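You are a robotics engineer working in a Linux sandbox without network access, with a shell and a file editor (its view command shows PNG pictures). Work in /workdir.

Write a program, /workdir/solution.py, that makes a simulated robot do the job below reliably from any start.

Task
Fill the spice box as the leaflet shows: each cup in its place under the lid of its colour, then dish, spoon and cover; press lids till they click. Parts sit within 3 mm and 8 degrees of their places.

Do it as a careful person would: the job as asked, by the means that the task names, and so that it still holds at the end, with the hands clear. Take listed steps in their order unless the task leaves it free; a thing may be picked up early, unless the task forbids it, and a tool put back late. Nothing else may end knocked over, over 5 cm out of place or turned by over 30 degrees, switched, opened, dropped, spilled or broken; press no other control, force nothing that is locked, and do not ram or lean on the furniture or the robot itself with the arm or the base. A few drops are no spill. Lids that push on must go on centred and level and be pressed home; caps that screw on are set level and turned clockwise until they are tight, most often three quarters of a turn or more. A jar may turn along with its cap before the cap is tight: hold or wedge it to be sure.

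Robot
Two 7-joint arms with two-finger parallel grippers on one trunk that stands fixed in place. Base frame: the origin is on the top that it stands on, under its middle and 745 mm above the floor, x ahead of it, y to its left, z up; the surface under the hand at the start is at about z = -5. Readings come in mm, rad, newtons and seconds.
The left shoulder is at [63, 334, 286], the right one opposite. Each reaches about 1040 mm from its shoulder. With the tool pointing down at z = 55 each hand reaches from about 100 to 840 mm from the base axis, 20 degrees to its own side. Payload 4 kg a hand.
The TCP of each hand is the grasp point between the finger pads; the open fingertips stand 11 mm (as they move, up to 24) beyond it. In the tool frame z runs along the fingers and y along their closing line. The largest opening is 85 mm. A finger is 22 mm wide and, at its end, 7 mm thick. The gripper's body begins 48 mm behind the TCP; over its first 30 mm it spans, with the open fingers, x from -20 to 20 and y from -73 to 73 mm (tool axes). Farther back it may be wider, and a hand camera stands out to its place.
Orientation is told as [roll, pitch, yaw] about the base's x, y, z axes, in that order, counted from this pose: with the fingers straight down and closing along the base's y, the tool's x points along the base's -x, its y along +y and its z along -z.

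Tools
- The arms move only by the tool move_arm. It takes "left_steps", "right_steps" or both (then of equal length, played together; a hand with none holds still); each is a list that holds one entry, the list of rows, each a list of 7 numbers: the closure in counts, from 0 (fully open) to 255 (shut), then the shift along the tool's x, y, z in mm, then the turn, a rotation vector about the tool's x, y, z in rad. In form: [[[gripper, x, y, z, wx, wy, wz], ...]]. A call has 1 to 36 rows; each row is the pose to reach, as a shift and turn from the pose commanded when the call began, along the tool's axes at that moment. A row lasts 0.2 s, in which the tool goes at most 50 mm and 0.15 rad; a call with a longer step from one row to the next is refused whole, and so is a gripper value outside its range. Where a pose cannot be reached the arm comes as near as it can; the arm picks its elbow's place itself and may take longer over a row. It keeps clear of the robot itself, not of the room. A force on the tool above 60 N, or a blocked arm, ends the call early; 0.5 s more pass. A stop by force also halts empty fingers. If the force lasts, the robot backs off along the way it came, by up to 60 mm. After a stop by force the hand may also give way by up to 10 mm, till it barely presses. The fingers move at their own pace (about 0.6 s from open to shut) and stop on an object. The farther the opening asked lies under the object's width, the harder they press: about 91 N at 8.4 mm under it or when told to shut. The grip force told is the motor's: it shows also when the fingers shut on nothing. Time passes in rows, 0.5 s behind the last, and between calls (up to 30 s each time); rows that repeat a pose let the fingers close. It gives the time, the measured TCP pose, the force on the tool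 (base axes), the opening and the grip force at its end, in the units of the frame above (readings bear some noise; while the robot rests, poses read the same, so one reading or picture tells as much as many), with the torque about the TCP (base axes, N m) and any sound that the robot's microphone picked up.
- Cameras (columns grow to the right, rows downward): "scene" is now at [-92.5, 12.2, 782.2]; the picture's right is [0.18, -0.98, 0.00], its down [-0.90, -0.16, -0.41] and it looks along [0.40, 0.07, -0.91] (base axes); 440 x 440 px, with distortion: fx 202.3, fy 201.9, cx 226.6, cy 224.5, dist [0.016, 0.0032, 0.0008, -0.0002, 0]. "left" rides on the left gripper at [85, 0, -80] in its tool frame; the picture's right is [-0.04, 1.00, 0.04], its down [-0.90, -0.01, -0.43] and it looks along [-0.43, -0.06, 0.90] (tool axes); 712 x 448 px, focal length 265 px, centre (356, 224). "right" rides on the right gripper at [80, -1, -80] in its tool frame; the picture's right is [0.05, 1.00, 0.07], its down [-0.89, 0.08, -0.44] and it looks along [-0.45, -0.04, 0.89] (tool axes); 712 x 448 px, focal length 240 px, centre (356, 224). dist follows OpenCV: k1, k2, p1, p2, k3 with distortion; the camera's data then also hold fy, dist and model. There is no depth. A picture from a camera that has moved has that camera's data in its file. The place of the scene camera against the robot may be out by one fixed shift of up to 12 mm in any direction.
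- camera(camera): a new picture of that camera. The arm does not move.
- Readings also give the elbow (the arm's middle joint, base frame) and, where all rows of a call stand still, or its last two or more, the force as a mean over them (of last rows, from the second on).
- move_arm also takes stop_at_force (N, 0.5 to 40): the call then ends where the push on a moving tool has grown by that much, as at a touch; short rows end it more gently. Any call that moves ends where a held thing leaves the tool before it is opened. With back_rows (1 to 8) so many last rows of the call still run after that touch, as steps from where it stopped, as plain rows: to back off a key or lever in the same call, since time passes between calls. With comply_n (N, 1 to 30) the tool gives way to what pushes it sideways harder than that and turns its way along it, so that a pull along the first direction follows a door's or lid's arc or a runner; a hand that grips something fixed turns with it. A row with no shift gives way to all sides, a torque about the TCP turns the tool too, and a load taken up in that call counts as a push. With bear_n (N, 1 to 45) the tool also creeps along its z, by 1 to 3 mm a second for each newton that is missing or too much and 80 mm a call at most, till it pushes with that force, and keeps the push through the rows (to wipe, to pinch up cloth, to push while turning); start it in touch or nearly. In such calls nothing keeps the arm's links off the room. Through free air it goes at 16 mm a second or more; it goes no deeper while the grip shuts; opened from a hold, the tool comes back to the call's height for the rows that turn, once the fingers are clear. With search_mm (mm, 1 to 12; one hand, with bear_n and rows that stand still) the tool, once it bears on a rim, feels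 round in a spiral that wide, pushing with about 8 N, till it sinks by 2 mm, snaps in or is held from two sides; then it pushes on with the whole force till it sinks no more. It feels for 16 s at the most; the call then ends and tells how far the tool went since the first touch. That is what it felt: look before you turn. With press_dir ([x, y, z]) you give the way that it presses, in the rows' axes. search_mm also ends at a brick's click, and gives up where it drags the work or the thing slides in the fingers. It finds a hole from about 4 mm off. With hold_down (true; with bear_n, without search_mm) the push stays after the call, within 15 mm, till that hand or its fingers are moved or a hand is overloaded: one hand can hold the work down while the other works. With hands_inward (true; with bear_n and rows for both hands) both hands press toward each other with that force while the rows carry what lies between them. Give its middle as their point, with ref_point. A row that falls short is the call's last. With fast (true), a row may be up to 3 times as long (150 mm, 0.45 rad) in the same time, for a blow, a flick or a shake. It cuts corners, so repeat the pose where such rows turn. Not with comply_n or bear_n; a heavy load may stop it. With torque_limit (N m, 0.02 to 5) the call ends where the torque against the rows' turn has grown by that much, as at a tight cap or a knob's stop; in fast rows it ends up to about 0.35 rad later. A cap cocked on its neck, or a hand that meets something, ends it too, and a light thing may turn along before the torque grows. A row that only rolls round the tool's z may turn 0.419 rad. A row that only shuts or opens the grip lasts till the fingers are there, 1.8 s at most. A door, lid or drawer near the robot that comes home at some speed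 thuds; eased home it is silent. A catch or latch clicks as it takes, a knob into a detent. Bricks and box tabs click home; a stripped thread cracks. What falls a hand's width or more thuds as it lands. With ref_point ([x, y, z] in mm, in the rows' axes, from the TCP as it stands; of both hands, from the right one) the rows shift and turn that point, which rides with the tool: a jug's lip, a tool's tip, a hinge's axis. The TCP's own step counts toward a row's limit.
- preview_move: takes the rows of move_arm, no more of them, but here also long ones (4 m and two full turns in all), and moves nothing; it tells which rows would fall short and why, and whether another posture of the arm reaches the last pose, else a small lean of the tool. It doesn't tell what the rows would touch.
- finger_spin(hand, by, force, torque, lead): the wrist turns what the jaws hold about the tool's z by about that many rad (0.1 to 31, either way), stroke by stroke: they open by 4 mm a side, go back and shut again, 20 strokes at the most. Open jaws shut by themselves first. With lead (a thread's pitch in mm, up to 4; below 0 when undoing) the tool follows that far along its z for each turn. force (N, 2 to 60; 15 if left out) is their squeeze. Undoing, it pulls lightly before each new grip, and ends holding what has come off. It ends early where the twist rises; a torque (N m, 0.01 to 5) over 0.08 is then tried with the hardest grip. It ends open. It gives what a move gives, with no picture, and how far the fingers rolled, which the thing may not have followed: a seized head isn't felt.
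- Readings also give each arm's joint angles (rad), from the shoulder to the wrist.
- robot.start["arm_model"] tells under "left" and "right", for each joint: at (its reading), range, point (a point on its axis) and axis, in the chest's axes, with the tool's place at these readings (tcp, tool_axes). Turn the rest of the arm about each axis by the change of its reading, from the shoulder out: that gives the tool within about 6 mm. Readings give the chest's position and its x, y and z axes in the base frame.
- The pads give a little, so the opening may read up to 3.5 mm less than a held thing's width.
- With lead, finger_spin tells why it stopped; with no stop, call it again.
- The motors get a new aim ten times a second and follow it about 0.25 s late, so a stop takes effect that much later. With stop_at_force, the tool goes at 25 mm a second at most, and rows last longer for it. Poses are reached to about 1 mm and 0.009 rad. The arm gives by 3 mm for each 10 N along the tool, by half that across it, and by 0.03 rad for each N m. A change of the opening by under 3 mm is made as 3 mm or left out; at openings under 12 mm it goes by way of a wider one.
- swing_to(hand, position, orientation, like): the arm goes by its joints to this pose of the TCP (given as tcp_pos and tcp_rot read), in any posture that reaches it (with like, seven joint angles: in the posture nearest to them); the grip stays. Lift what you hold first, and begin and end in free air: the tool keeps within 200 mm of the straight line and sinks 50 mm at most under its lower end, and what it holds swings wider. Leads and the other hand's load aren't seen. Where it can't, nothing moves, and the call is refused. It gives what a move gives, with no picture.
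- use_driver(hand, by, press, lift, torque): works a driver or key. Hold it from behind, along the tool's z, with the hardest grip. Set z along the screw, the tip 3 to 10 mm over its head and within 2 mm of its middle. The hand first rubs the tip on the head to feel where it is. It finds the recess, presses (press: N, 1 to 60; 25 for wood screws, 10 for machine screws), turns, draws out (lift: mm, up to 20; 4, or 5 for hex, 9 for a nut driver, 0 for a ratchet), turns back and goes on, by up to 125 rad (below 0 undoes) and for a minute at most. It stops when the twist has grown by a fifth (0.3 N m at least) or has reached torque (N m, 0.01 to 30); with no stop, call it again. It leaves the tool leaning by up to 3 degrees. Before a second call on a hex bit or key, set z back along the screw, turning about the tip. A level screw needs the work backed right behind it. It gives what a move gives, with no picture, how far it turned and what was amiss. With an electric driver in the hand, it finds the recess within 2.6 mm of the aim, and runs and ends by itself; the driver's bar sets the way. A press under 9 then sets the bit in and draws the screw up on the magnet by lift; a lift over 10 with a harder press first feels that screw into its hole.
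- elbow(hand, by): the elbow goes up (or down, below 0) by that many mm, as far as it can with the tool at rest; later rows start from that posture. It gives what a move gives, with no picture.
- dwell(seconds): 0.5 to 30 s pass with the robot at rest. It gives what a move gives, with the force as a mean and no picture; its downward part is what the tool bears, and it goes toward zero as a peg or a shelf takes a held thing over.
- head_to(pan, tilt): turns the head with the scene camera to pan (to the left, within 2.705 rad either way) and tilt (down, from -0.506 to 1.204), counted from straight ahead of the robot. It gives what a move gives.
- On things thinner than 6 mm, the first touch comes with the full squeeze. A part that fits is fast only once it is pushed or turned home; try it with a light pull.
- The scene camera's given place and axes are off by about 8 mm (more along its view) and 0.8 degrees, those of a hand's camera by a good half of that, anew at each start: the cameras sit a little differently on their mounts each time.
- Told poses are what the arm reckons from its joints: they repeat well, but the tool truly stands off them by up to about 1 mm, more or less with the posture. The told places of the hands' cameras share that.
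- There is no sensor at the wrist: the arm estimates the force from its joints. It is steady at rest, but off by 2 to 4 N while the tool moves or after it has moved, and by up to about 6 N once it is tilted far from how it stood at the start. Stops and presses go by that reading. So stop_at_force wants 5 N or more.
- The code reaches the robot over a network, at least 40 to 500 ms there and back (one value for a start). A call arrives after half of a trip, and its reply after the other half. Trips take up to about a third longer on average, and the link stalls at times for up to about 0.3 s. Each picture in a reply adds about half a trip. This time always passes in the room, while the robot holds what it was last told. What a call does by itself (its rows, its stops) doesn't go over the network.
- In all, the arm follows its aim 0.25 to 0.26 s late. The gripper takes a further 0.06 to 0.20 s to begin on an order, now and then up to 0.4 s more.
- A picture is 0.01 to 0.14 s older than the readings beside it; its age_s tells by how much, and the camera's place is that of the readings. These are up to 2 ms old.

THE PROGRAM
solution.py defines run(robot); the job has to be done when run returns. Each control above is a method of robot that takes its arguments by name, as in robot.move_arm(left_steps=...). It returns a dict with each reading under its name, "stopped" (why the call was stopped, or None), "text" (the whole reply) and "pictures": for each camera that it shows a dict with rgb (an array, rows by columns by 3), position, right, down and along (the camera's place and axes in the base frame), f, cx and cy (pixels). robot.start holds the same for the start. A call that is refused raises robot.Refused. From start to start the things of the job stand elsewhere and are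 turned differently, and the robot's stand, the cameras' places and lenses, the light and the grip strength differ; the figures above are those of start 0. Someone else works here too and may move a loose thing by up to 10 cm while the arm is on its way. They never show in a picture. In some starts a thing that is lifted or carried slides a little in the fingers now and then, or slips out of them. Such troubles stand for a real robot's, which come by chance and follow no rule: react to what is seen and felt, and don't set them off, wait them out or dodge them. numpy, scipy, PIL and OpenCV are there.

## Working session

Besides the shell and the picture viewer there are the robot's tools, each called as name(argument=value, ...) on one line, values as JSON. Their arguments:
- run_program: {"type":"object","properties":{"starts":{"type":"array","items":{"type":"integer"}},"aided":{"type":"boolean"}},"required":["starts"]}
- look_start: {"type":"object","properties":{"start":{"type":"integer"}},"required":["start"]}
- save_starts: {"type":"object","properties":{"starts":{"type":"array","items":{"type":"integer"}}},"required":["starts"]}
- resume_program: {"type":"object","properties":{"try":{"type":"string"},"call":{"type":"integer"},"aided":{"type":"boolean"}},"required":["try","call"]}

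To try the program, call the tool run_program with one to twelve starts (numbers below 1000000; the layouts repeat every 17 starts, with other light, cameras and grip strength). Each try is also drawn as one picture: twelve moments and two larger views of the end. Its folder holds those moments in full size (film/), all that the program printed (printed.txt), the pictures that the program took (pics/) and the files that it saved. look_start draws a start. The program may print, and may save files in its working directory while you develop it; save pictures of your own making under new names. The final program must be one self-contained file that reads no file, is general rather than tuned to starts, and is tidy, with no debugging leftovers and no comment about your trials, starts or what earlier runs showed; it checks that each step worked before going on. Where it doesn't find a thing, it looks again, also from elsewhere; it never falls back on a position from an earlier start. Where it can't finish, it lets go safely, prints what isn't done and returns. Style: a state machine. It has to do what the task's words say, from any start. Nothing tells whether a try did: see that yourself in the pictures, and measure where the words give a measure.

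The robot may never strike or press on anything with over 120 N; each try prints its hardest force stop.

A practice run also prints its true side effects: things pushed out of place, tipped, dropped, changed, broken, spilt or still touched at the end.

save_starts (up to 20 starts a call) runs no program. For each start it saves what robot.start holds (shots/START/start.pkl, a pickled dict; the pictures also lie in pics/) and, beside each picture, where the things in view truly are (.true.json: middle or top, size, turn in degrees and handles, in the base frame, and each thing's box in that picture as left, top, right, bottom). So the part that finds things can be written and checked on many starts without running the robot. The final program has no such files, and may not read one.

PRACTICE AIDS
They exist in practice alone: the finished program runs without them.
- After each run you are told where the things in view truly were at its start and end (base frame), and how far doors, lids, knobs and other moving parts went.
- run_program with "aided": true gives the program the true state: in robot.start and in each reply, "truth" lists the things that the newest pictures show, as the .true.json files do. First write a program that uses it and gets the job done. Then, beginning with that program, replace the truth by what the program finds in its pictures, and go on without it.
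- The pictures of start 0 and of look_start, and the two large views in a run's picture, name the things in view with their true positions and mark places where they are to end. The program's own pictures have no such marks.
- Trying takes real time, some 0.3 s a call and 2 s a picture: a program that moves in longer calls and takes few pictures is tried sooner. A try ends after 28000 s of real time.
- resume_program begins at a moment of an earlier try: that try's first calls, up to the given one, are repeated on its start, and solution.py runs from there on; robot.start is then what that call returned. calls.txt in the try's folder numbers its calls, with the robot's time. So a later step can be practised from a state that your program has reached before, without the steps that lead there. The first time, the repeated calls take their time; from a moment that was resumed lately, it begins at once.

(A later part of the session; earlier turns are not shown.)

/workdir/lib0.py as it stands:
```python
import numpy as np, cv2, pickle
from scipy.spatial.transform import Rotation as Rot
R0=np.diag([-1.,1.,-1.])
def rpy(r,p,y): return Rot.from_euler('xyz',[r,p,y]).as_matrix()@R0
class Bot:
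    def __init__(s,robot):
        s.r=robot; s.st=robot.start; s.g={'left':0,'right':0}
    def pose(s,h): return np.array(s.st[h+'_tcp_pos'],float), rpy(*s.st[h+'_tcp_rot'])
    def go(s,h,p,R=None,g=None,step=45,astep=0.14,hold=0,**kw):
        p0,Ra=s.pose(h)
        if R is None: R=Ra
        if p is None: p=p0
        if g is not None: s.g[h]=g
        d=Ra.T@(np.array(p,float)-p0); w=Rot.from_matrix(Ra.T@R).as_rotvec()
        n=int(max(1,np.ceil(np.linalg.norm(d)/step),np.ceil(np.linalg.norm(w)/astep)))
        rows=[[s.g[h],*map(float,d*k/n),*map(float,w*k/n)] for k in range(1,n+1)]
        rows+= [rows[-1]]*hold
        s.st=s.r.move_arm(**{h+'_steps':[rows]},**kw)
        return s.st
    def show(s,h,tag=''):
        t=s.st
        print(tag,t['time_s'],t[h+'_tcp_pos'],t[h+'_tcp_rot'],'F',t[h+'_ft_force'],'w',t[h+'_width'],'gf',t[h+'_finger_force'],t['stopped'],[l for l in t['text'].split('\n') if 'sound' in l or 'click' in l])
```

```bash
cd /workdir; cat > util.py <<'EOF'
import pickle,json,numpy as np,cv2
def truth(s):
    th={}
    for c in ['scene','left','right']:
        for t in json.load(open(f'/workdir/shots/{s}/pics/000_{c}.true.json'))['things']: th[t['name']]=t
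    return th
def start(s): return pickle.load(open(f'/workdir/shots/{s}/start.pkl','rb'))
EOF
python3 -c "
from util import *
for ss in [(0,17,34),(2,19,36)]:
    T=[truth(s) for s in ss]
    for n in T[0]: print('%-20s'%n,[( [int(x) for x in t[n]['centre']],int(t[n]['size'][0]),int(t[n]['yaw'])) if n in t else None for t in T])
for s in range(37):
    out=[]
    for n,t in truth(s).items():
        c=np.array(t['centre'][:2]); dl=np.linalg.norm(c-[60,330]); dr=np.linalg.norm(c-[60,-330]); d0=np.linalg.norm(c)
        if min(dl,dr)<170 or d0<170 or (min(dl,dr)<240 and abs(c[1])>330): out.append('%s%s(%d,%d)b%d/t%d%s'%(n[:3],n[-3:],c[0],c[1],min(dl,dr),d0,'*' if t['tilt'] else ''))
    print(s,' '.join(out))
"
```

```text
spice tin            [([398, 21, 35], 151, -91), ([398, 21, 35], 151, -91), ([398, 21, 35], 151, -91)]
yellow turmeric cup  [([165, 290, 11], 47, -86), ([165, 290, 11], 47, -86), ([165, 290, 11], 47, -86)]
red chilli cup       [([426, 461, 17], 47, 118), ([426, 461, 17], 47, 118), ([426, 461, 17], 47, 118)]
green coriander cup  [([117, 193, 11], 47, -115), ([117, 193, 11], 47, -115), ([117, 193, 11], 47, -115)]
white ginger cup     [([498, 371, 18], 47, -107), ([498, 371, 18], 47, -107), ([498, 371, 18], 47, -107)]
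blue mustard cup     [([255, 152, 18], 47, -2), ([255, 152, 18], 47, -2), ([255, 152, 18], 47, -2)]
orange cumin cup     [([368, 372, 18], 47, -27), ([368, 372, 18], 47, -27), ([368, 372, 18], 47, -27)]
black pepper cup     [([253, 405, 18], 47, 49), ([253, 405, 18], 47, 49), ([253, 405, 18], 47, 49)]
inner dish           [([423, 242, 11], 151, -28), ([423, 242, 11], 151, -28), ([423, 242, 11], 151, -28)]
brass spice spoon    [([266, 64, 8], 76, -93), ([266, 64, 8], 76, -93), ([266, 64, 8], 76, -93)]
yellow cup lid       [([311, -324, 12], 47, 177), ([311, -324, 12], 47, 177), ([311, -324, 12], 47, 177)]
red cup lid          [([554, -286, 4], 47, 50), ([554, -286, 4], 47, 50), ([554, -286, 4], 47, 50)]
green cup lid        [([175, -98, 9], 47, 85), ([175, -98, 9], 47, 85), ([174, -98, 9], 47, 85)]
white cup lid        [([100, -203, 4], 47, 148), ([100, -203, 4], 47, 148), ([100, -203, 4], 47, 148)]
blue cup lid         [([199, -292, 12], 47, -107), ([199, -292, 12], 47, -107), ([199, -292, 12], 47, -107)]
orange cup lid       [([379, -283, 12], 47, -77), ([379, -283, 12], 47, -77), ([379, -283, 12], 47, -77)]
spice tin            [([351, -11, 37], 162, -89), ([351, -11, 37], 162, -89), ([351, -11, 37], 162, -89)]
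yellow turmeric cup  [([11, 182, 11], 50, -143), ([11, 182, 11], 50, -143), ([11, 182, 11], 50, -143)]
red chilli cup       [([351, 394, 19], 50, -18), ([351, 394, 19], 50, -18), ([351, 394, 19], 50, -18)]
green coriander cup  [([254, 256, 19], 50, -119), ([254, 256, 19], 50, -119), ([254, 256, 19], 50, -119)]
white ginger cup     [([217, 71, 19], 50, 43), ([217, 71, 19], 50, 43), ([217, 71, 19], 50, 43)]
blue mustard cup     [([305, 316, 19], 50, -179), ([305, 316, 19], 50, -179), ([305, 316, 19], 50, -179)]
orange cumin cup     [([475, 337, 19], 50, 13), ([475, 337, 19], 50, 13), ([475, 337, 19], 50, 13)]
black pepper cup     [([255, 137, 19], 50, -144), ([255, 137, 19], 50, -144), ([255, 137, 19], 50, -144)]
inner dish           [([394, 172, 11], 162, 79), ([394, 172, 11], 162, 79), ([394, 172, 11], 162, 79)]
brass spice spoon    [([221, -4, 7], 81, 80), ([221, -4, 7], 81, 80), ([221, -4, 7], 81, 80)]
yellow cup lid       [([200, -247, 12], 50, -177), ([200, -247, 12], 50, -177), ([200, -247, 12], 50, -177)]
red cup lid          [([553, -325, 4], 50, -138), ([553, -325, 4], 50, -138), ([553, -325, 4], 50, -138)]
green cup lid        [([224, -370, 12], 50, 86), ([224, -370, 12], 50, 86), ([224, -370, 12], 50, 86)]
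white cup lid        [([333, -354, 12], 50, 128), ([333, -354, 12], 50, 128), ([333, -354, 12], 50, 128)]
blue cup lid         [([242, -103, 12], 50, 42), ([242, -103, 12], 50, 42), ([242, -103, 12], 50, 42)]
orange cup lid       [([114, -139, 4], 50, 152), ([114, -139, 4], 50, 152), ([114, -139, 4], 50, 152)]
0 yelcup(165,290)b112/t333 grecup(117,193)b148/t225 blacup(253,405)b207/t477 whilid(100,-203)b133/t226 blulid(199,-292)b144/t353
1 grecup(170,340)b110/t380 oracup(123,443)b129/t459 oralid(143,-3)b337/t143
2 yelcup(11,182)b155/t182 yellid(200,-247)b162/t317 grelid(224,-370)b168/t432
3 grecup(139,-190)b160/t235 yellid(270,-401)b221/t483
4 yelcup(132,107)b234/t169 blucup(133,-251)b107/t284 oracup(141,189)b162/t235* blulid(217,-465)b207/t513
5 redcup(198,324)b138/t379 grecup(130,34)b304/t134 blucup(267,336)b207/t429 oracup(117,209)b133/t239 braoon(125,-223)b125/t255 whilid(183,-398)b140/t438
6 grecup(53,127)b203/t137 oracup(95,39)b293/t102 grelid(105,-235)b105/t257 blalid(182,-457)b176/t491
7 grecup(145,40)b302/t150 blucup(218,279)b166/t354 grelid(229,-421)b191/t479 oralid(105,-220)b118/t243
8 yelcup(188,340)b128/t388 grecup(135,200)b150/t241 oracup(232,441)b204/t498
9 grecup(190,230)b164/t298* blucup(280,342)b220/t442 whilid(150,-400)b114/t427
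10 yelcup(190,353)b132/t400 grecup(61,86)b244/t105 whilid(106,-217)b122/t241
11 grecup(137,237)b120/t273 whilid(104,-124)b210/t161 oralid(136,-51)b289/t145
12 oracup(160,201)b163/t256 whilid(283,-351)b223/t450 oralid(198,-399)b154/t445
13 yelcup(202,382)b151/t432 oracup(183,261)b141/t318* whilid(226,-378)b172/t440*
14 yelcup(88,-96)b235/t130 grecup(135,53)b286/t145* braoon(206,-295)b150/t359 grelid(208,-496)b222/t537 whilid(215,-369)b159/t427
15 yelcup(127,9)b327/t127 grecup(103,-92)b241/t138 blulid(264,-370)b207/t454 blalid(186,-410)b149/t450*
16 grelid(103,75)b258/t127 blulid(114,-42)b293/t121
17 yelcup(165,290)b112/t333 grecup(117,193)b148/t225 blacup(253,405)b207/t477 whilid(100,-203)b133/t226 blulid(199,-292)b144/t353
18 grecup(170,340)b110/t380 oralid(143,-3)b337/t143
19 yelcup(11,182)b155/t182 yellid(200,-247)b162/t317 grelid(224,-370)b168/t432
20 grecup(139,-190)b160/t235 yellid(270,-401)b221/t483
21 yelcup(132,107)b234/t169 blucup(133,-251)b107/t284 oracup(141,189)b162/t235* blulid(217,-465)b207/t513
22 redcup(198,324)b138/t379 grecup(130,34)b304/t134 blucup(267,336)b207/t429 oracup(117,209)b133/t239 braoon(125,-223)b125/t255 whilid(183,-398)b140/t438
23 grecup(53,127)b203/t137 oracup(95,39)b293/t102 grelid(105,-235)b105/t257
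24 grecup(145,40)b302/t150 blucup(218,279)b166/t354 grelid(229,-421)b191/t479 oralid(105,-220)b118/t243
25 yelcup(188,340)b128/t388 grecup(135,200)b150/t241 oracup(232,441)b204/t498
26 grecup(190,230)b164/t298* blucup(280,342)b220/t442 whilid(150,-400)b114/t427
27 yelcup(190,353)b132/t400 grecup(61,86)b244/t105 whilid(106,-217)b122/t241
28 grecup(137,237)b120/t273 oracup(195,469)b193/t507* whilid(104,-124)b210/t161 oralid(136,-51)b289/t145
29 oracup(160,201)b163/t256 whilid(283,-351)b223/t450 oralid(198,-399)b154/t445
30 yelcup(202,382)b151/t432 oracup(183,261)b141/t318* whilid(226,-378)b172/t440*
31 yelcup(88,-96)b235/t130 grecup(134,53)b286/t144* braoon(206,-295)b150/t359 grelid(208,-496)b222/t537 whilid(215,-369)b159/t427
32 yelcup(127,9)b327/t127 grecup(103,-92)b241/t138 blulid(264,-370)b207/t454 blalid(188,-410)b150/t451*
33 grelid(103,75)b258/t127 blulid(114,-42)b293/t121
34 yelcup(165,290)b112/t333 grecup(117,193)b148/t225 blacup(253,405)b207/t477 whilid(100,-203)b133/t226 blulid(199,-292)b144/t353
35 grecup(170,340)b110/t380 oracup(123,443)b129/t459 oralid(143,-3)b337/t143
36 yelcup(11,182)b155/t182 yellid(200,-247)b162/t317 grelid(224,-370)b168/t432
```

```bash
cd /workdir; cat >> lib0.py <<'EOF'
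def tr(r,name):
    for t in r['truth']:
        if t['name'].startswith(name[0]) and t['name'].endswith(name[1]): return t
def ptr(r,name):
    t=tr(r,name); print('   ',t and (t['name'],t['centre'],t['yaw'],t['tilt'],t['foot_top_z']))
EOF
cat lib0.py > solution.py; cat >> solution.py <<'EOF'
def run(robot):
    b=Bot(robot)
    b.go('right',[470,20,160],rpy(0,0,0)); robot.camera(camera='right')
    b.go('right',[400,0,250],rpy(0,1.2,0)); b.show('right'); robot.camera(camera='right')
    b.go('right',[370,50,250],rpy(0,0,0))
    b.go('right',[368,150,200],rpy(0,0,-1.57)); b.show('right')
    b.go('right',[368,300,150],rpy(0,1.2,-1.57)); b.show('right')
    b.go('left',[310,380,80],g=255); b.show('left')
    b.go('left',[310,380,35]); 
    b.go('left',[310,380,15],step=1,stop_at_force=5); b.show('left','board')
    b.go('left',[310,380,80]); b.go('left',[368,372,70]); b.show('left')
    robot.camera(camera='right')
    b.go('left',[368,372,36],step=1,stop_at_force=5); b.show('left','spice')
    z=b.st['left_tcp_pos'][2]
    b.go('left',[368,372,z+1.5]); b.show('left')
    for g in (215,200,190,180,170):
        b.go('left',None,g=g,hold=3); b.show('left',g)
    robot.camera(camera='right');r=robot.camera(camera='left'); ptr(r,('orange','cup'))
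    b.go('left',[368,372,z+40],step=10); b.show('left','lift')
    robot.camera(camera='right');r=robot.camera(camera='left'); ptr(r,('orange','cup'))
    b.st=robot.dwell(seconds=10); b.show('left'); r=robot.camera(camera='left'); ptr(r,('orange','cup'))
EOF
```

```text
(no output)
```

run_program(starts=[0], aided=true)

```text
start 0: the program ran to its end; ended at 47 s after 27 calls; force stops 0; side effects: spice cup cumin is still touched; picture: runs/005_start0/film.png
truly, at the start (base frame, mm): spice tin middle [398.0, 21.0, 35.0], turned -91.0 degrees; yellow turmeric cup middle [165.0, 290.0, 11.0], turned -86.0 degrees; red chilli cup middle [426.0, 461.0, 17.0], turned 118.0 degrees; green coriander cup middle [117.0, 193.0, 11.0], turned -115.0 degrees; white ginger cup middle [498.0, 371.0, 18.0], turned -107.0 degrees; blue mustard cup middle [255.0, 152.0, 18.0], turned -2.0 degrees; orange cumin cup middle [368.0, 372.0, 18.0], turned -27.0 degrees; black pepper cup middle [253.0, 405.0, 18.0], turned 49.0 degrees; inner dish middle [423.0, 242.0, 11.0], turned -28.0 degrees; brass spice spoon middle [266.0, 64.0, 8.0], turned -93.0 degrees; yellow cup lid middle [311.0, -324.0, 12.0], turned 177.0 degrees; red cup lid middle [554.0, -286.0, 4.0], turned 50.0 degrees; green cup lid middle [175.0, -98.0, 9.0], turned 85.0 degrees; white cup lid middle [100.0, -203.0, 4.0], turned 148.0 degrees; blue cup lid middle [199.0, -292.0, 12.0], turned -107.0 degrees; orange cup lid middle [379.0, -283.0, 12.0], turned -77.0 degrees
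truly, at the end (base frame, mm): spice tin middle [398.0, 21.0, 35.0], turned -91.0 degrees; yellow turmeric cup middle [165.0, 290.0, 11.0], turned -86.0 degrees; red chilli cup middle [426.0, 461.0, 17.0], turned 118.0 degrees; green coriander cup middle [117.0, 193.0, 11.0], turned -115.0 degrees; white ginger cup middle [498.0, 371.0, 18.0], turned -107.0 degrees; blue mustard cup middle [255.0, 152.0, 18.0], turned -2.0 degrees; orange cumin cup middle [367.0, 372.0, 56.0], turned -29.0 degrees; black pepper cup middle [253.0, 405.0, 18.0], turned 49.0 degrees; inner dish middle [423.0, 242.0, 11.0], turned -28.0 degrees; brass spice spoon middle [266.0, 64.0, 8.0], turned -93.0 degrees; yellow cup lid middle [311.0, -324.0, 12.0], turned 177.0 degrees; red cup lid middle [554.0, -286.0, 4.0], turned 50.0 degrees; green cup lid middle [175.0, -98.0, 9.0], turned 85.0 degrees; white cup lid middle [100.0, -203.0, 4.0], turned 148.0 degrees; blue cup lid middle [199.0, -292.0, 12.0], turned -107.0 degrees; orange cup lid middle [379.0, -283.0, 12.0], turned -77.0 degrees
 5.3 [421.8, 6.3, 222.7] [0.005, 0.827, 0.004] F [-1.6, -1.3, 1.8] w 85.1 gf 0.0 None []
 10.2 [367.9, 150.1, 200.1] [0.004, 0.0, -1.569] F [-1.2, -1.8, 1.6] w 85.1 gf 0.1 None []
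 12.6 [368.0, 300.2, 151.7] [-0.002, 1.201, -1.569] F [-5.7, -1.3, -3.0] w 85.1 gf 0.1 None []
 14.6 [309.9, 379.7, 80.7] [0.0, 0.002, 0.002] F [-0.3, -0.2, -0.6] w 0.0 gf 63.6 None []
board 18.6 [309.7, 380.5, 26.4] [0.0, 0.002, 0.002] F [-0.1, -0.7, 1.0] w 0.0 gf 64.2 stopped in row 11 (left hand): the force on the tool changed by as much as was asked; the commanded pose now lies on the row's line, as far along as the tool got []
 20.6 [367.8, 371.2, 69.6] [0.0, 0.005, 0.002] F [-0.1, -0.4, -0.1] w 0.0 gf 64.0 None []
spice 25.9 [368.2, 372.4, 50.7] [0.0, 0.002, 0.002] F [-0.1, 0.3, -0.1] w 0.0 gf 65.4 stopped in row 23 (left hand): the force on the tool changed by as much as was asked; the commanded pose now lies on the row's line, as far along as the tool got []
 26.7 [367.9, 372.3, 52.0] [0.0, 0.002, 0.0] F [0.5, 0.7, -0.4] w 0.0 gf 63.8 None []
215 28.3 [367.8, 372.3, 52.0] [-0.002, 0.002, 0.0] F [0.5, 0.7, -0.4] w 12.9 gf 0.1 None []
200 29.9 [368.0, 372.3, 52.4] [-0.002, 0.002, 0.0] F [-0.1, 0.8, 1.2] w 17.5 gf 0.1 None []
190 31.4 [367.9, 372.3, 52.5] [-0.002, 0.002, 0.0] F [-0.5, 0.6, 0.4] w 21.4 gf 0.0 None []
180 32.8 [368.0, 372.3, 52.5] [-0.002, 0.002, 0.0] F [-0.3, 0.7, -0.3] w 24.8 gf 0.1 None []
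170 34.1 [367.9, 372.3, 52.5] [-0.002, 0.002, 0.0] F [-0.4, 0.7, -0.4] w 29.0 gf 0.1 None []
    ('orange cumin cup', [368.0, 372.0, 18.0], -29.0, 0, [3.0, 34.0])
lift 35.9 [367.7, 371.6, 90.0] [-0.002, 0.0, 0.0] F [0.1, 0.7, 0.0] w 29.0 gf 0.0 None []
    ('orange cumin cup', [367.0, 372.0, 56.0], -29.0, 0, [40.0, 72.0])
 46.7 [367.6, 371.5, 89.8] [-0.002, 0.002, 0.0] F [0.2, 0.7, -0.2] w 29.0 gf 0.0 None []
    ('orange cumin cup', [367.0, 372.0, 56.0], -29.0, 0, [40.0, 72.0])
```

```bash
cd /workdir; ls runs/005_start0/pics | grep png; cat >> util.py <<'EOF'
def mont(ims,cols=2,out='/workdir/tmp/a.png',scale=1.0):
    ims=[cv2.imread(i) if isinstance(i,str) else i for i in ims]
    h=max(i.shape[0] for i in ims); w=max(i.shape[1] for i in ims)
    rows=(len(ims)+cols-1)//cols
    M=np.zeros((rows*h,cols*w,3),np.uint8)
    for k,i in enumerate(ims):
        if i.ndim==2: i=np.dstack([i]*3)
        M[k//cols*h:k//cols*h+i.shape[0],k%cols*w:k%cols*w+i.shape[1]]=i
    if scale!=1: M=cv2.resize(M,None,fx=scale,fy=scale,interpolation=cv2.INTER_CUBIC if scale>1 else cv2.INTER_AREA)
    cv2.imwrite(out,M)
EOF
python3 -c "
from util import *
import glob
f=sorted(glob.glob('runs/005_start0/pics/*.png'))[3:]
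mont([f[i] for i in (0,1,2,5,6,3)],2)
"
```

```text
000_left.png
000_right.png
000_scene.png
002_right.png
005_right.png
016_right.png
026_right.png
027_left.png
029_right.png
030_left.png
033_left.png
```

View /workdir/tmp/a.png

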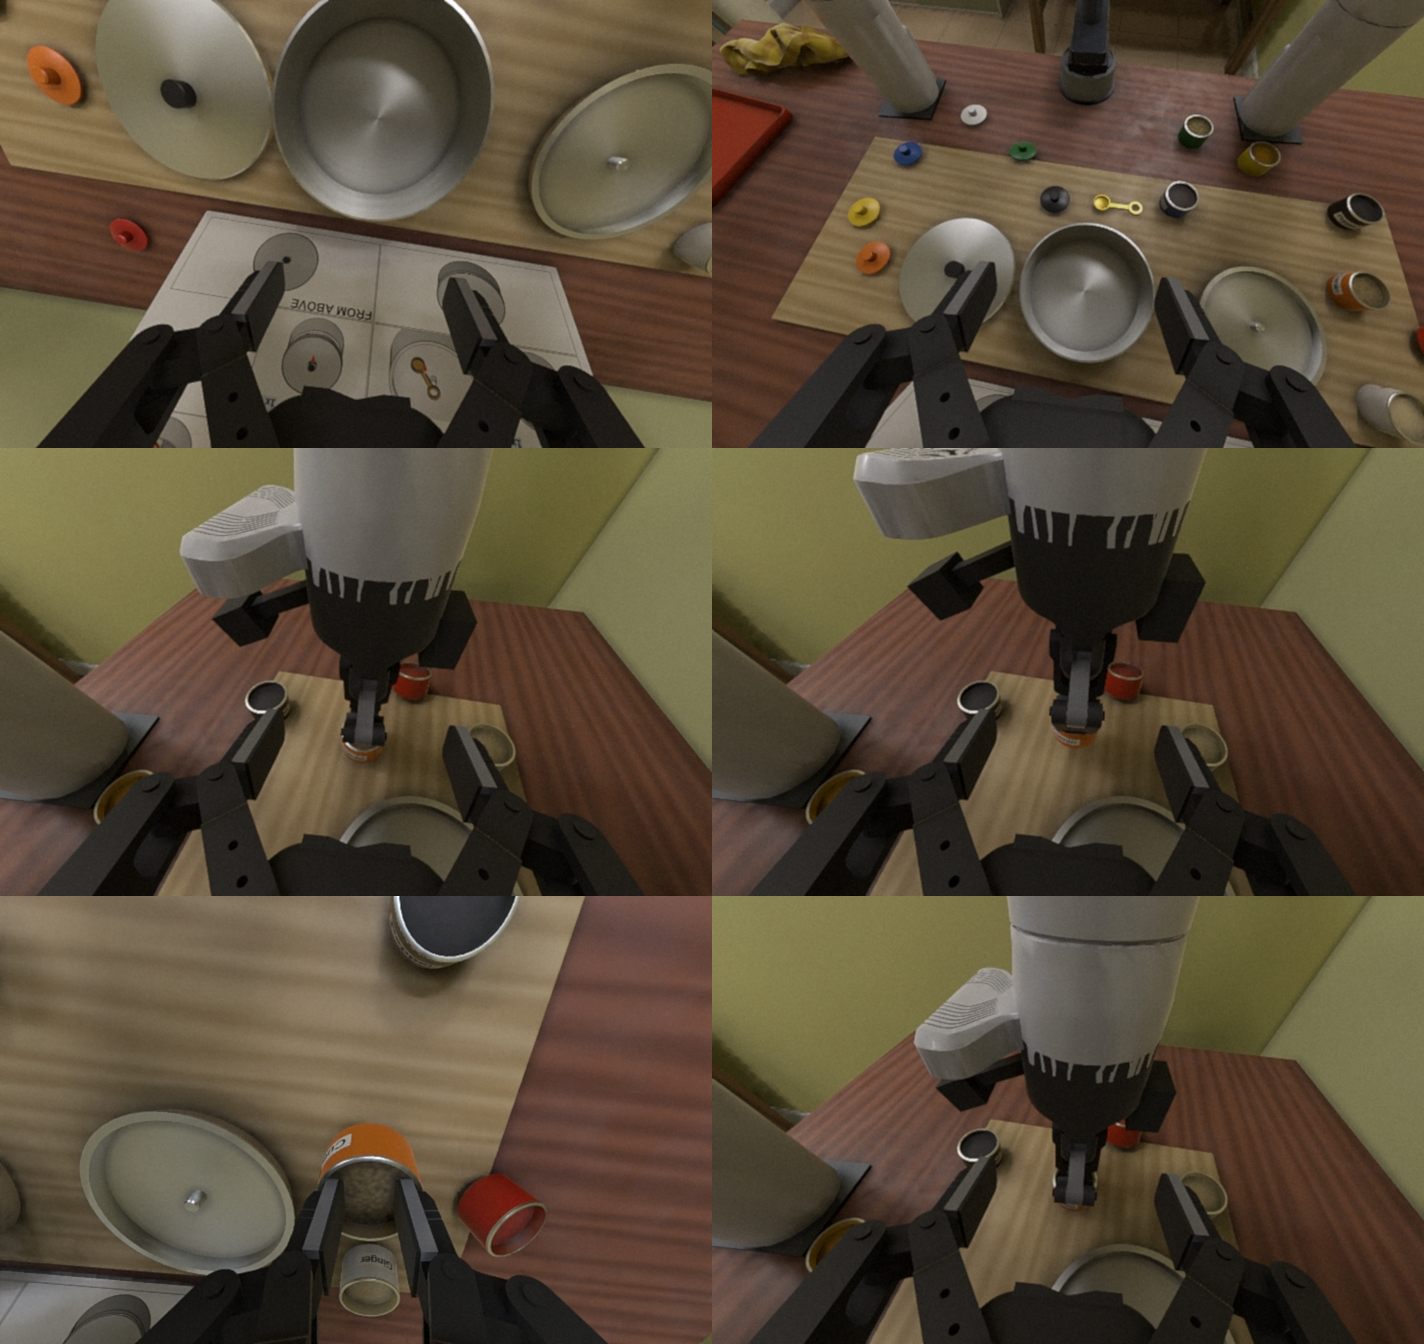

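```bash
cd /workdir; cat >> lib0.py <<'EOF'
def cnt(w): return int(round(255*(1-w/85.)))
EOF
cat lib0.py > solution.py; cat >> solution.py <<'EOF'
def run(robot):
    b=Bot(robot)
    L,Rr='left','right'
    b.go(Rr,[400,-300,200],rpy(0,0,0))
    def cup(p,q,name,gs,yaw=0):
        R=rpy(0,0,yaw)
        b.go(L,[*p,130],R,g=cnt(14)); b.go(L,[*p,62],R); b.go(L,[*p,52],R,step=5)
        for g in gs:
            b.go(L,None,g=g,hold=3); b.show(L,g)
        b.go(L,[*p,140],R,step=20); b.go(L,[*q,135],R); b.show(L,'over')
        r=robot.camera(camera=L); ptr(r,(name,'cup'))
        b.go(L,[*q,75],R,step=15)
        b.go(L,[*q,45],R,step=2,stop_at_force=6); b.show(L,'down')
        r=robot.camera(camera=L); ptr(r,(name,'cup'))
        b.go(L,None,g=cnt(14),hold=2)
        b.go(L,[*q,130],R,step=20)
        r=robot.camera(camera=L); ptr(r,(name,'cup')); ptr(r,('spice','tin'))
    cup((368,372),(398,21),'orange',(170,160,150,140,120),1.0)
    cup((498,371),(398+48.5,21),'white',(150,),1.0)
    cup((255,152),(398+24.2,21+42),'blue',(150,),1.0)
    b.go(L,[423,242,130],rpy(0,0,1.0),g=255)
    def lid(p,q,name,yaw=0):
        R=rpy(0,0,yaw)
        b.go(Rr,[*p,130],R,g=cnt(24)); b.go(Rr,[*p,55],R); robot.camera(camera=Rr)
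        b.go(Rr,[*p,25],R,step=1.5,stop_at_force=5); b.show(Rr,'disc')
        z=b.pose(Rr)[0][2]
        b.go(Rr,[*p,z+1.5],R)
        b.go(Rr,None,g=cnt(9),hold=4); b.show(Rr,'grip')
        b.go(Rr,[*p,125],R,step=20); b.go(Rr,[*q,125],R); b.go(Rr,[*q,85],R)
        r=robot.camera(camera=Rr); ptr(r,(name,'lid'))
        b.go(Rr,[*q,50],R,step=1.5,stop_at_force=5); b.show(Rr,'touch'); ptr(b.st,(name,'lid'))
        for k in range(8):
            b.st=robot.move_arm(right_steps=[[[b.g[Rr],0,0,1.2,0,0,0]]]); b.show(Rr,'press'); ptr(b.st,(name,'lid'))
            print([ (k,v) for k,v in b.st.items() if not k.startswith(('left','right','chest','head','text','truth'))])
        b.go(Rr,None,g=cnt(22),hold=3); b.show(Rr,'open')
        b.go(Rr,[*q,130],R,step=20)
        r=robot.camera(camera=Rr); ptr(r,(name,'lid'))
    lid((379,-283),(398,21),'orange',-1.0)
    lid((311,-324),(398+48.5+2,21),'yellow',-1.0)
    b.go(Rr,[387,-155,130])
EOF
```

```text
(no output)
```

run_program(starts=[0], aided=true)

```text
start 0: the program crashed; ended at 19 s after 14 calls; force stops 0; side effects: none; picture: runs/006_start0/film.png
truly, at the start (base frame, mm): spice tin middle [398.0, 21.0, 35.0], turned -91.0 degrees; yellow turmeric cup middle [165.0, 290.0, 11.0], turned -86.0 degrees; red chilli cup middle [426.0, 461.0, 17.0], turned 118.0 degrees; green coriander cup middle [117.0, 193.0, 11.0], turned -115.0 degrees; white ginger cup middle [498.0, 371.0, 18.0], turned -107.0 degrees; blue mustard cup middle [255.0, 152.0, 18.0], turned -2.0 degrees; orange cumin cup middle [368.0, 372.0, 18.0], turned -27.0 degrees; black pepper cup middle [253.0, 405.0, 18.0], turned 49.0 degrees; inner dish middle [423.0, 242.0, 11.0], turned -28.0 degrees; brass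 spice spoon middle [266.0, 64.0, 8.0], turned -93.0 degrees; yellow cup lid middle [311.0, -324.0, 12.0], turned 177.0 degrees; red cup lid middle [554.0, -286.0, 4.0], turned 50.0 degrees; green cup lid middle [175.0, -98.0, 9.0], turned 85.0 degrees; white cup lid middle [100.0, -203.0, 4.0], turned 148.0 degrees; blue cup lid middle [199.0, -292.0, 12.0], turned -107.0 degrees; orange cup lid middle [379.0, -283.0, 12.0], turned -77.0 degrees
truly, at the end (base frame, mm): spice tin middle [398.0, 21.0, 35.0], turned -91.0 degrees; yellow turmeric cup middle [165.0, 290.0, 11.0], turned -86.0 degrees; red chilli cup middle [426.0, 461.0, 17.0], turned 118.0 degrees; green coriander cup middle [117.0, 193.0, 11.0], turned -115.0 degrees; white ginger cup middle [498.0, 371.0, 18.0], turned -107.0 degrees; blue mustard cup middle [255.0, 152.0, 18.0], turned -2.0 degrees; orange cumin cup middle [368.0, 372.0, 18.0], turned -32.0 degrees; black pepper cup middle [253.0, 405.0, 18.0], turned 49.0 degrees; inner dish middle [423.0, 242.0, 11.0], turned -28.0 degrees; brass spice spoon middle [266.0, 64.0, 8.0], turned -93.0 degrees; yellow cup lid middle [311.0, -324.0, 12.0], turned 177.0 degrees; red cup lid middle [554.0, -286.0, 4.0], turned 50.0 degrees; green cup lid middle [175.0, -98.0, 9.0], turned 85.0 degrees; white cup lid middle [100.0, -203.0, 4.0], turned 148.0 degrees; blue cup lid middle [199.0, -292.0, 12.0], turned -107.0 degrees; orange cup lid middle [379.0, -283.0, 12.0], turned -77.0 degrees
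170 7.8 [367.9, 372.2, 52.5] [-0.007, 0.002, 1.007] F [-1.0, 0.8, 0.2] w 26.7 gf 0.1 None []
160 9.4 [367.9, 372.4, 52.5] [-0.007, 0.0, 1.007] F [-0.3, 1.2, -0.2] w 32.0 gf 0.0 None []
150 11.0 [367.9, 372.4, 52.4] [-0.007, 0.0, 1.007] F [-0.4, 1.2, -0.3] w 34.0 gf 0.1 None []
140 12.9 [367.9, 372.4, 52.1] [-0.007, 0.0, 1.007] F [-0.3, 1.2, -0.3] w 37.3 gf 0.2 None []
120 14.5 [368.8, 372.2, 54.3] [-0.007, 0.0, 1.007] F [0.3, 1.3, 3.5] w 45.5 gf 0.0 None []
over 18.1 [381.8, 198.2, 136.5] [0.0, 0.005, 0.996] F [-0.7, 0.3, 0.7] w 44.9 gf 0.0 None []
    ('orange cumin cup', [368.0, 372.0, 18.0], -32.0, 0, [3.0, 34.0])
Traceback (most recent call last):
  File "solution.py", line 46, in run
    cup((368,372),(398,21),'orange',(170,160,150,140,120),1.0)
    ~~~^^^^^^^^^^^^^^^^^^^^^^^^^^^^^^^^^^^^^^^^^^^^^^^^^^^^^^^
  File "solution.py", line 41, in cup
    b.go(L,[*q,45],R,step=2,stop_at_force=6); b.show(L,'down')
    ~~~~^^^^^^^^^^^^^^^^^^^^^^^^^^^^^^^^^^^^
  File "solution.py", line 18, in go
    s.st=s.r.move_arm(**{h+'_steps':[rows]},**kw)
         ~~~~~~~~~~~~^^^^^^^^^^^^^^^^^^^^^^^^^^^^
Refused: the rows must be a list of 1 to 36 entries
```

```bash
cd /workdir; cut -c1-190 runs/006_start0/printed.txt | grep -v "^\[('stopped', None), ('time_s', [0-9.]*), ('pictures', {})\]"
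```

```text
170 7.8 [367.9, 372.2, 52.5] [-0.007, 0.002, 1.007] F [-1.0, 0.8, 0.2] w 26.7 gf 0.1 None []
160 9.4 [367.9, 372.4, 52.5] [-0.007, 0.0, 1.007] F [-0.3, 1.2, -0.2] w 32.0 gf 0.0 None []
150 11.0 [367.9, 372.4, 52.4] [-0.007, 0.0, 1.007] F [-0.4, 1.2, -0.3] w 34.0 gf 0.1 None []
140 12.9 [367.9, 372.4, 52.1] [-0.007, 0.0, 1.007] F [-0.3, 1.2, -0.3] w 37.3 gf 0.2 None []
120 14.5 [368.8, 372.2, 54.3] [-0.007, 0.0, 1.007] F [0.3, 1.3, 3.5] w 45.5 gf 0.0 None []
over 18.1 [381.8, 198.2, 136.5] [0.0, 0.005, 0.996] F [-0.7, 0.3, 0.7] w 44.9 gf 0.0 None []
    ('orange cumin cup', [368.0, 372.0, 18.0], -32.0, 0, [3.0, 34.0])
Traceback (most recent call last):
  File "solution.py", line 46, in run
    cup((368,372),(398,21),'orange',(170,160,150,140,120),1.0)
    ~~~^^^^^^^^^^^^^^^^^^^^^^^^^^^^^^^^^^^^^^^^^^^^^^^^^^^^^^^
  File "solution.py", line 41, in cup
    b.go(L,[*q,45],R,step=2,stop_at_force=6); b.show(L,'down')
    ~~~~^^^^^^^^^^^^^^^^^^^^^^^^^^^^^^^^^^^^
  File "solution.py", line 18, in go
    s.st=s.r.move_arm(**{h+'_steps':[rows]},**kw)
         ~~~~~~~~~~~~^^^^^^^^^^^^^^^^^^^^^^^^^^^^
Refused: the rows must be a list of 1 to 36 entries
```

```bash
cd /workdir; python3 - <<'EOF'
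s=open('lib0.py').read()
s=s.replace("""t['stopped'],[l for l in t['text'].split('\\n') if 'sound' in l or 'click' in l])""","""(t['stopped'] or '')[:60],{k:v for k,v in t.items() if k not in s.r.start and 'allow' not in k and k not in('truth','stopped')} or '')""")
open('lib0.py','w').write(s)
t=open('solution.py').read()
t=t[t.index('def run'):]
t=t.replace("(170,160,150,140,120),1.0","(170,160),-2.2").replace("(150,),1.0","(160,),-2.2").replace("-1.0)","2.2)").replace("rpy(0,0,1.0)","rpy(0,0,-2.2)")
t=t.replace("""            print([ (k,v) for k,v in b.st.items() if not k.startswith(('left','right','chest','head','text','truth'))])\n""","")
open('solution.py','w').write(s+t)
EOF
```

```text
(no output)
```

run_program(starts=[0], aided=true)

```text
start 0: the program crashed; ended at 66 s after 46 calls; force stops 0; side effects: none; picture: runs/007_start0/film.png
truly, at the start (base frame, mm): spice tin middle [398.0, 21.0, 35.0], turned -91.0 degrees; yellow turmeric cup middle [165.0, 290.0, 11.0], turned -86.0 degrees; red chilli cup middle [426.0, 461.0, 17.0], turned 118.0 degrees; green coriander cup middle [117.0, 193.0, 11.0], turned -115.0 degrees; white ginger cup middle [498.0, 371.0, 18.0], turned -107.0 degrees; blue mustard cup middle [255.0, 152.0, 18.0], turned -2.0 degrees; orange cumin cup middle [368.0, 372.0, 18.0], turned -27.0 degrees; black pepper cup middle [253.0, 405.0, 18.0], turned 49.0 degrees; inner dish middle [423.0, 242.0, 11.0], turned -28.0 degrees; brass spice spoon middle [266.0, 64.0, 8.0], turned -93.0 degrees; yellow cup lid middle [311.0, -324.0, 12.0], turned 177.0 degrees; red cup lid middle [554.0, -286.0, 4.0], turned 50.0 degrees; green cup lid middle [175.0, -98.0, 9.0], turned 85.0 degrees; white cup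 lid middle [100.0, -203.0, 4.0], turned 148.0 degrees; blue cup lid middle [199.0, -292.0, 12.0], turned -107.0 degrees; orange cup lid middle [379.0, -283.0, 12.0], turned -77.0 degrees
truly, at the end (base frame, mm): spice tin middle [404.0, 20.0, 35.0], turned -91.0 degrees; yellow turmeric cup middle [165.0, 290.0, 11.0], turned -86.0 degrees; red chilli cup middle [426.0, 461.0, 17.0], turned 118.0 degrees; green coriander cup middle [117.0, 193.0, 11.0], turned -115.0 degrees; white ginger cup middle [498.0, 375.0, 18.0], turned -102.0 degrees; blue mustard cup middle [418.0, 66.0, 22.0], turned -4.0 degrees; orange cumin cup middle [400.0, 22.0, 22.0], turned -28.0 degrees; black pepper cup middle [253.0, 405.0, 18.0], turned 49.0 degrees; inner dish middle [423.0, 242.0, 11.0], turned -28.0 degrees; brass spice spoon middle [266.0, 64.0, 8.0], turned -93.0 degrees; yellow cup lid middle [311.0, -324.0, 12.0], turned 177.0 degrees; red cup lid middle [554.0, -286.0, 4.0], turned 50.0 degrees; green cup lid middle [175.0, -98.0, 9.0], turned 85.0 degrees; white cup lid middle [100.0, -203.0, 4.0], turned 148.0 degrees; blue cup lid middle [199.0, -292.0, 12.0], turned -107.0 degrees; orange cup lid middle [379.0, -283.0, 12.0], turned -77.0 degrees
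left_mean force': [0.42, 1.28, -0.54], 'right_mean force': [-1.02, -0.39, 1.5]}
over 36.8 [445.9, 20.8, 134.0] [-0.007, 0.003, -2.201] F [1.3, 0.1, 1.2] w 31.4 gf 0.0  
    ('white ginger cup', [498.0, 375.0, 18.0], -102.0, 0, [3.0, 34.0])
down 39.6 [451.4, 19.5, 84.4] [0.033, 0.002, -2.197] F [-2.5, 0.3, 2.4] w 31.4 gf 0.1 stopped in row 3 (left hand): the force on the tool changed  {'stopped in row 3 (left hand)': "the force on the tool changed by as much as was asked; the commanded pose now lies on the row's line, as far along as the tool got"}
    ('white ginger cup', [498.0, 375.0, 18.0], -102.0, 0, [3.0, 34.0])
    ('white ginger cup', [498.0, 375.0, 18.0], -102.0, 0, [3.0, 34.0])
    ('spice tin', [404.0, 20.0, 35.0], -91.0, 0, [3.0, 68.0])
160 48.4 [255.2, 151.7, 52.4] [0.0, 0.0, -2.203] F [1.4, 0.2, 0.0] w 32.0 gf 0.1  {'left_mean force': [1.35, 0.13, 0.0], 'right_mean force': [-1.03, -0.27, 1.41]}
over 51.6 [423.4, 62.6, 134.1] [-0.004, 0.0, -2.195] F [1.0, 0.9, -0.7] w 32.0 gf 0.1  
    ('blue mustard cup', [423.0, 63.0, 100.0], -3.0, 1, [84.0, 116.0])
down 56.4 [421.8, 63.2, 55.6] [0.0, 0.002, -2.203] F [-0.5, 0.1, 1.5] w 32.0 gf 0.1 stopped in row 13 (left hand): the force on the tool changed {'stopped in row 13 (left hand)': "the force on the tool changed by as much as was asked; the commanded pose now lies on the row's line, as far along as the tool got"}
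    ('blue mustard cup', [421.0, 64.0, 22.0], -4.0, 0, [6.0, 38.0])
    ('blue mustard cup', [418.0, 66.0, 22.0], -4.0, 0, [6.0, 38.0])
    ('spice tin', [404.0, 20.0, 35.0], -91.0, 0, [3.0, 68.0])
Traceback (most recent call last):
  File "solution.py", line 65, in run
    lid((379,-283),(398,21),'orange',2.2)
    ~~~^^^^^^^^^^^^^^^^^^^^^^^^^^^^^^^^^^
  File "solution.py", line 53, in lid
    b.go(Rr,[*p,25],R,step=1.5,stop_at_force=5); b.show(Rr,'disc')
    ~~~~^^^^^^^^^^^^^^^^^^^^^^^^^^^^^^^^^^^^^^^
  File "solution.py", line 18, in go
    s.st=s.r.move_arm(**{h+'_steps':[rows]},**kw)
         ~~~~~~~~~~~~^^^^^^^^^^^^^^^^^^^^^^^^^^^^
Refused: the rows must be a list of 1 to 36 entries
```

```bash
cd /workdir; cut -c1-220 runs/007_start0/printed.txt
```

```text
170 9.6 [369.1, 371.7, 52.6] [0.005, 0.0, -2.206] F [1.6, -1.4, 1.0] w 29.0 gf 0.1  {'left_mean force': [1.34, -1.03, 1.36], 'right_mean force': [-1.04, -0.41, 1.65]}
160 11.0 [369.1, 371.8, 52.4] [0.005, -0.001, -2.206] F [1.7, -1.1, -0.2] w 32.3 gf 0.1  {'left_mean force': [1.69, -1.16, 0.05], 'right_mean force': [-1.07, -0.42, 1.67]}
over 15.6 [398.1, 21.2, 133.9] [0.0, -0.002, -2.204] F [0.3, -0.7, -1.3] w 32.3 gf 0.0  
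    ('orange cumin cup', [398.0, 22.0, 100.0], -28.0, 0, [84.0, 116.0])
down 21.2 [398.2, 20.9, 55.6] [0.002, 0.005, -2.196] F [0.5, -0.3, 1.7] w 32.3 gf 0.1 stopped in row 13 (left hand): the force on the tool changed {'stopped in row 13 (left hand)': "the force on the tool changed by as mu
    ('orange cumin cup', [398.0, 22.0, 22.0], -28.0, 0, [6.0, 38.0])
    ('orange cumin cup', [395.0, 23.0, 22.0], -28.0, 0, [6.0, 38.0])
    ('spice tin', [398.0, 21.0, 35.0], -91.0, 0, [3.0, 68.0])
160 32.1 [498.1, 371.5, 52.1] [0.0, 0.0, -2.196] F [0.5, 1.4, -0.9] w 30.4 gf 0.0  {'left_mean force': [0.42, 1.28, -0.54], 'right_mean force': [-1.02, -0.39, 1.5]}
over 36.8 [445.9, 20.8, 134.0] [-0.007, 0.003, -2.201] F [1.3, 0.1, 1.2] w 31.4 gf 0.0  
    ('white ginger cup', [498.0, 375.0, 18.0], -102.0, 0, [3.0, 34.0])
down 39.6 [451.4, 19.5, 84.4] [0.033, 0.002, -2.197] F [-2.5, 0.3, 2.4] w 31.4 gf 0.1 stopped in row 3 (left hand): the force on the tool changed  {'stopped in row 3 (left hand)': "the force on the tool changed by as muc
    ('white ginger cup', [498.0, 375.0, 18.0], -102.0, 0, [3.0, 34.0])
    ('white ginger cup', [498.0, 375.0, 18.0], -102.0, 0, [3.0, 34.0])
    ('spice tin', [404.0, 20.0, 35.0], -91.0, 0, [3.0, 68.0])
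160 48.4 [255.2, 151.7, 52.4] [0.0, 0.0, -2.203] F [1.4, 0.2, 0.0] w 32.0 gf 0.1  {'left_mean force': [1.35, 0.13, 0.0], 'right_mean force': [-1.03, -0.27, 1.41]}
over 51.6 [423.4, 62.6, 134.1] [-0.004, 0.0, -2.195] F [1.0, 0.9, -0.7] w 32.0 gf 0.1  
    ('blue mustard cup', [423.0, 63.0, 100.0], -3.0, 1, [84.0, 116.0])
down 56.4 [421.8, 63.2, 55.6] [0.0, 0.002, -2.203] F [-0.5, 0.1, 1.5] w 32.0 gf 0.1 stopped in row 13 (left hand): the force on the tool changed {'stopped in row 13 (left hand)': "the force on the tool changed by as much
    ('blue mustard cup', [421.0, 64.0, 22.0], -4.0, 0, [6.0, 38.0])
    ('blue mustard cup', [418.0, 66.0, 22.0], -4.0, 0, [6.0, 38.0])
    ('spice tin', [404.0, 20.0, 35.0], -91.0, 0, [3.0, 68.0])
Traceback (most recent call last):
  File "solution.py", line 65, in run
    lid((379,-283),(398,21),'orange',2.2)
    ~~~^^^^^^^^^^^^^^^^^^^^^^^^^^^^^^^^^^
  File "solution.py", line 53, in lid
    b.go(Rr,[*p,25],R,step=1.5,stop_at_force=5); b.show(Rr,'disc')
    ~~~~^^^^^^^^^^^^^^^^^^^^^^^^^^^^^^^^^^^^^^^
  File "solution.py", line 18, in go
    s.st=s.r.move_arm(**{h+'_steps':[rows]},**kw)
         ~~~~~~~~~~~~^^^^^^^^^^^^^^^^^^^^^^^^^^^^
Refused: the rows must be a list of 1 to 36 entries
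```

```bash
cd /workdir; python3 -c "
from util import *
import glob
f=sorted(glob.glob('runs/007_start0/pics/*.png'))[3:]
print(f)
mont([cv2.imread(f[i])[150:400,200:520] for i in (0,1,2,3,4,5,6,7,8)],3,scale=1.6)
"
```

```text
['runs/007_start0/pics/011_left.png', 'runs/007_start0/pics/015_left.png', 'runs/007_start0/pics/019_left.png', 'runs/007_start0/pics/028_left.png', 'runs/007_start0/pics/032_left.png', 'runs/007_start0/pics/035_left.png', 'runs/007_start0/pics/044_left.png', 'runs/007_start0/pics/048_left.png', 'runs/007_start0/pics/051_left.png', 'runs/007_start0/pics/056_right.png']
```

View /workdir/tmp/a.png

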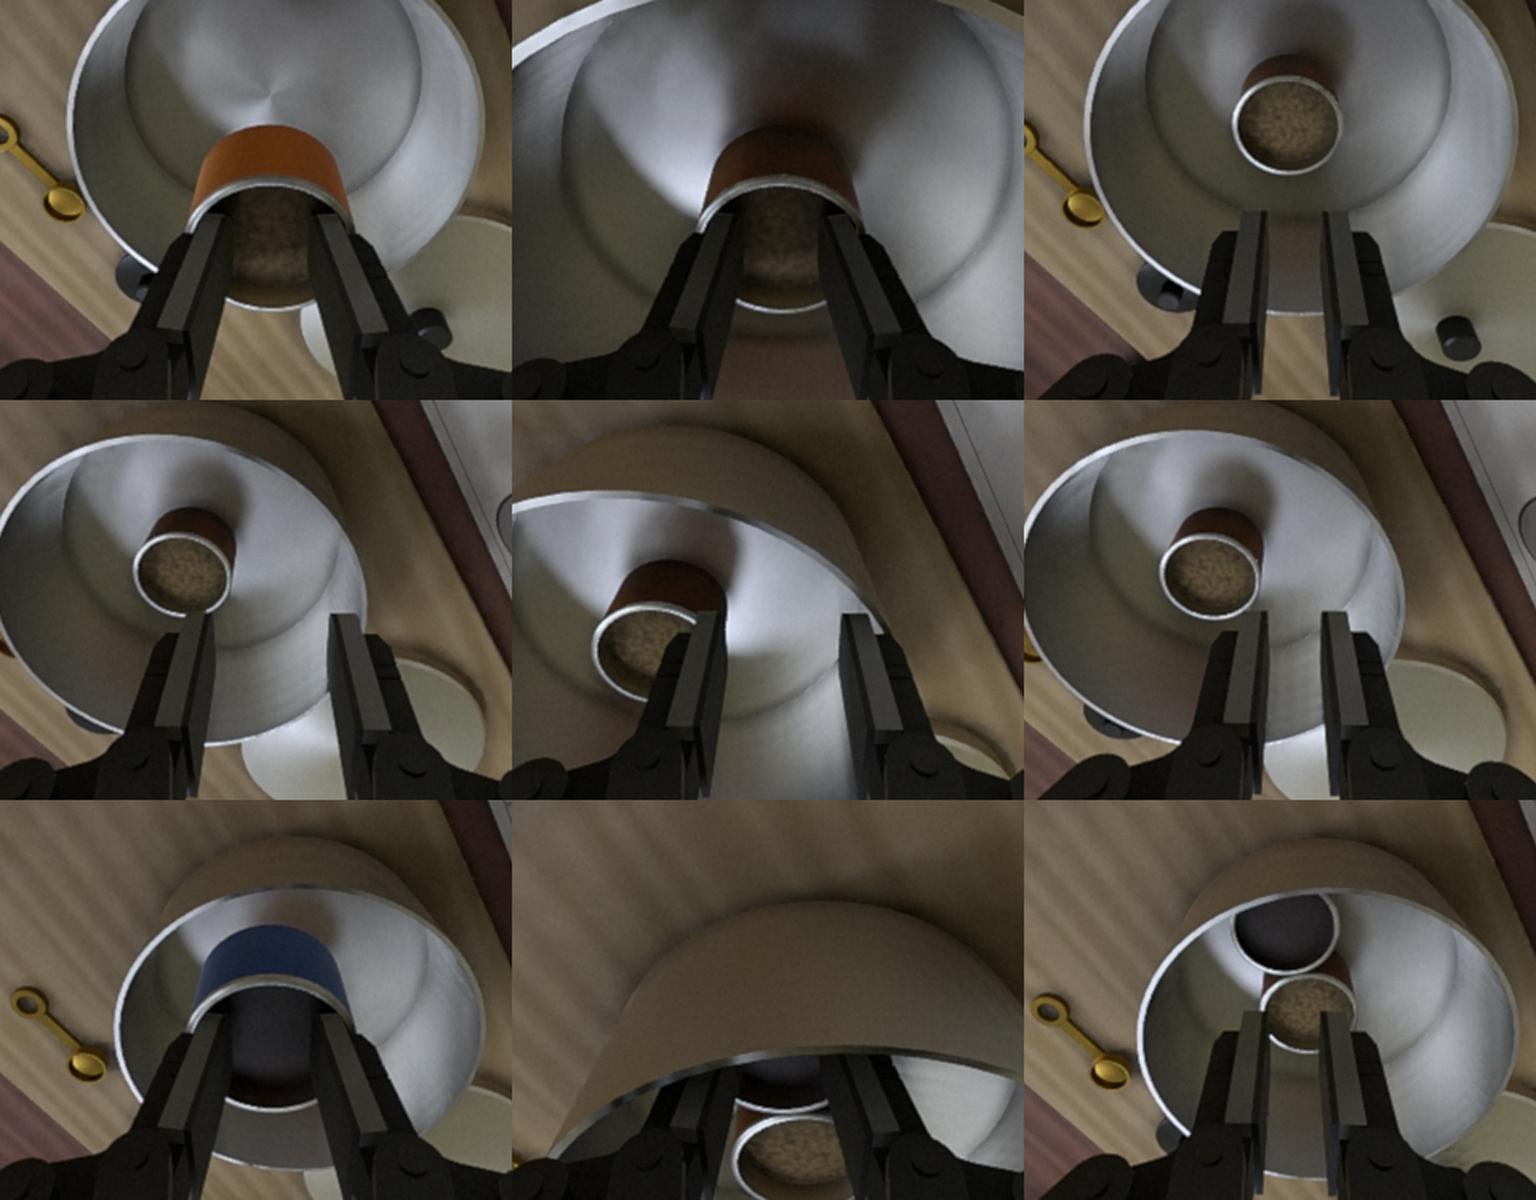

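```bash
cd /workdir; sed -i "s/and 'allow' not in k and/and 'allow' not in k and 'mean' not in k and 'stopped' not in k and/" lib0.py
cat >> lib0.py <<'EOF'
def tt(r,name):
    t=tr(r,name); return t and ([int(x) for x in t['centre']],int(t['yaw']),t['tilt'])
EOF
cat lib0.py > solution.py; cat >> solution.py <<'EOF'
def run(robot):
    b=Bot(robot)
    L,Rr='left','right'
    R=rpy(0,0,0)
    N=('white','cup')
    def ramp(w0,w1,n):
        b.g[L]=cnt(w1)
        b.st=robot.move_arm(left_steps=[[[cnt(w0+(w1-w0)*k/n),0,0,0,0,0,0] for k in range(1,n+1)]])
    b.go(L,[498,371,75],R,g=cnt(14))
    for w,n in ((21,1),(23,1),(25,1),(27,1),(27,4),(30,5)):
        p=tr(b.st,N)['centre'][:2]
        b.go(L,[*p,52],R,step=8)
        ramp(14,w,1); s=f'w{w} n{n} {p} {b.st["left_width"]} {tt(b.st,N)}'
        b.go(L,[p[0]-10,p[1],67],R); s+=f' up {b.st["left_tcp_pos"]} {tt(b.st,N)}'
        b.go(L,[*p,52],R,step=6); s+=f' dn {tt(b.st,N)}'
        ramp(w,14,n); s+=f' rel {b.st["left_width"]} {tt(b.st,N)}'
        b.go(L,[*p,67],R); print(s)
    p=tr(b.st,N)['centre'][:2]
    q=[p[0],p[1]-21]
    b.go(L,[*q,67],R,g=cnt(14))
    for w in (3,0):
        b.go(L,[*q,52],R,step=8); ramp(14,w,1); b.show(L,'pinch'); print(tt(b.st,N))
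        b.go(L,[q[0]-10,q[1],67],R); b.show(L); print(tt(b.st,N))
        robot.camera(camera=L)
        b.go(L,[*q,52],R,step=6); print(tt(b.st,N)); ramp(w,10,1); b.show(L); print(tt(b.st,N))
        b.go(L,[*q,67],R); print(tt(b.st,N))
EOF
```

```text
(no output)
```

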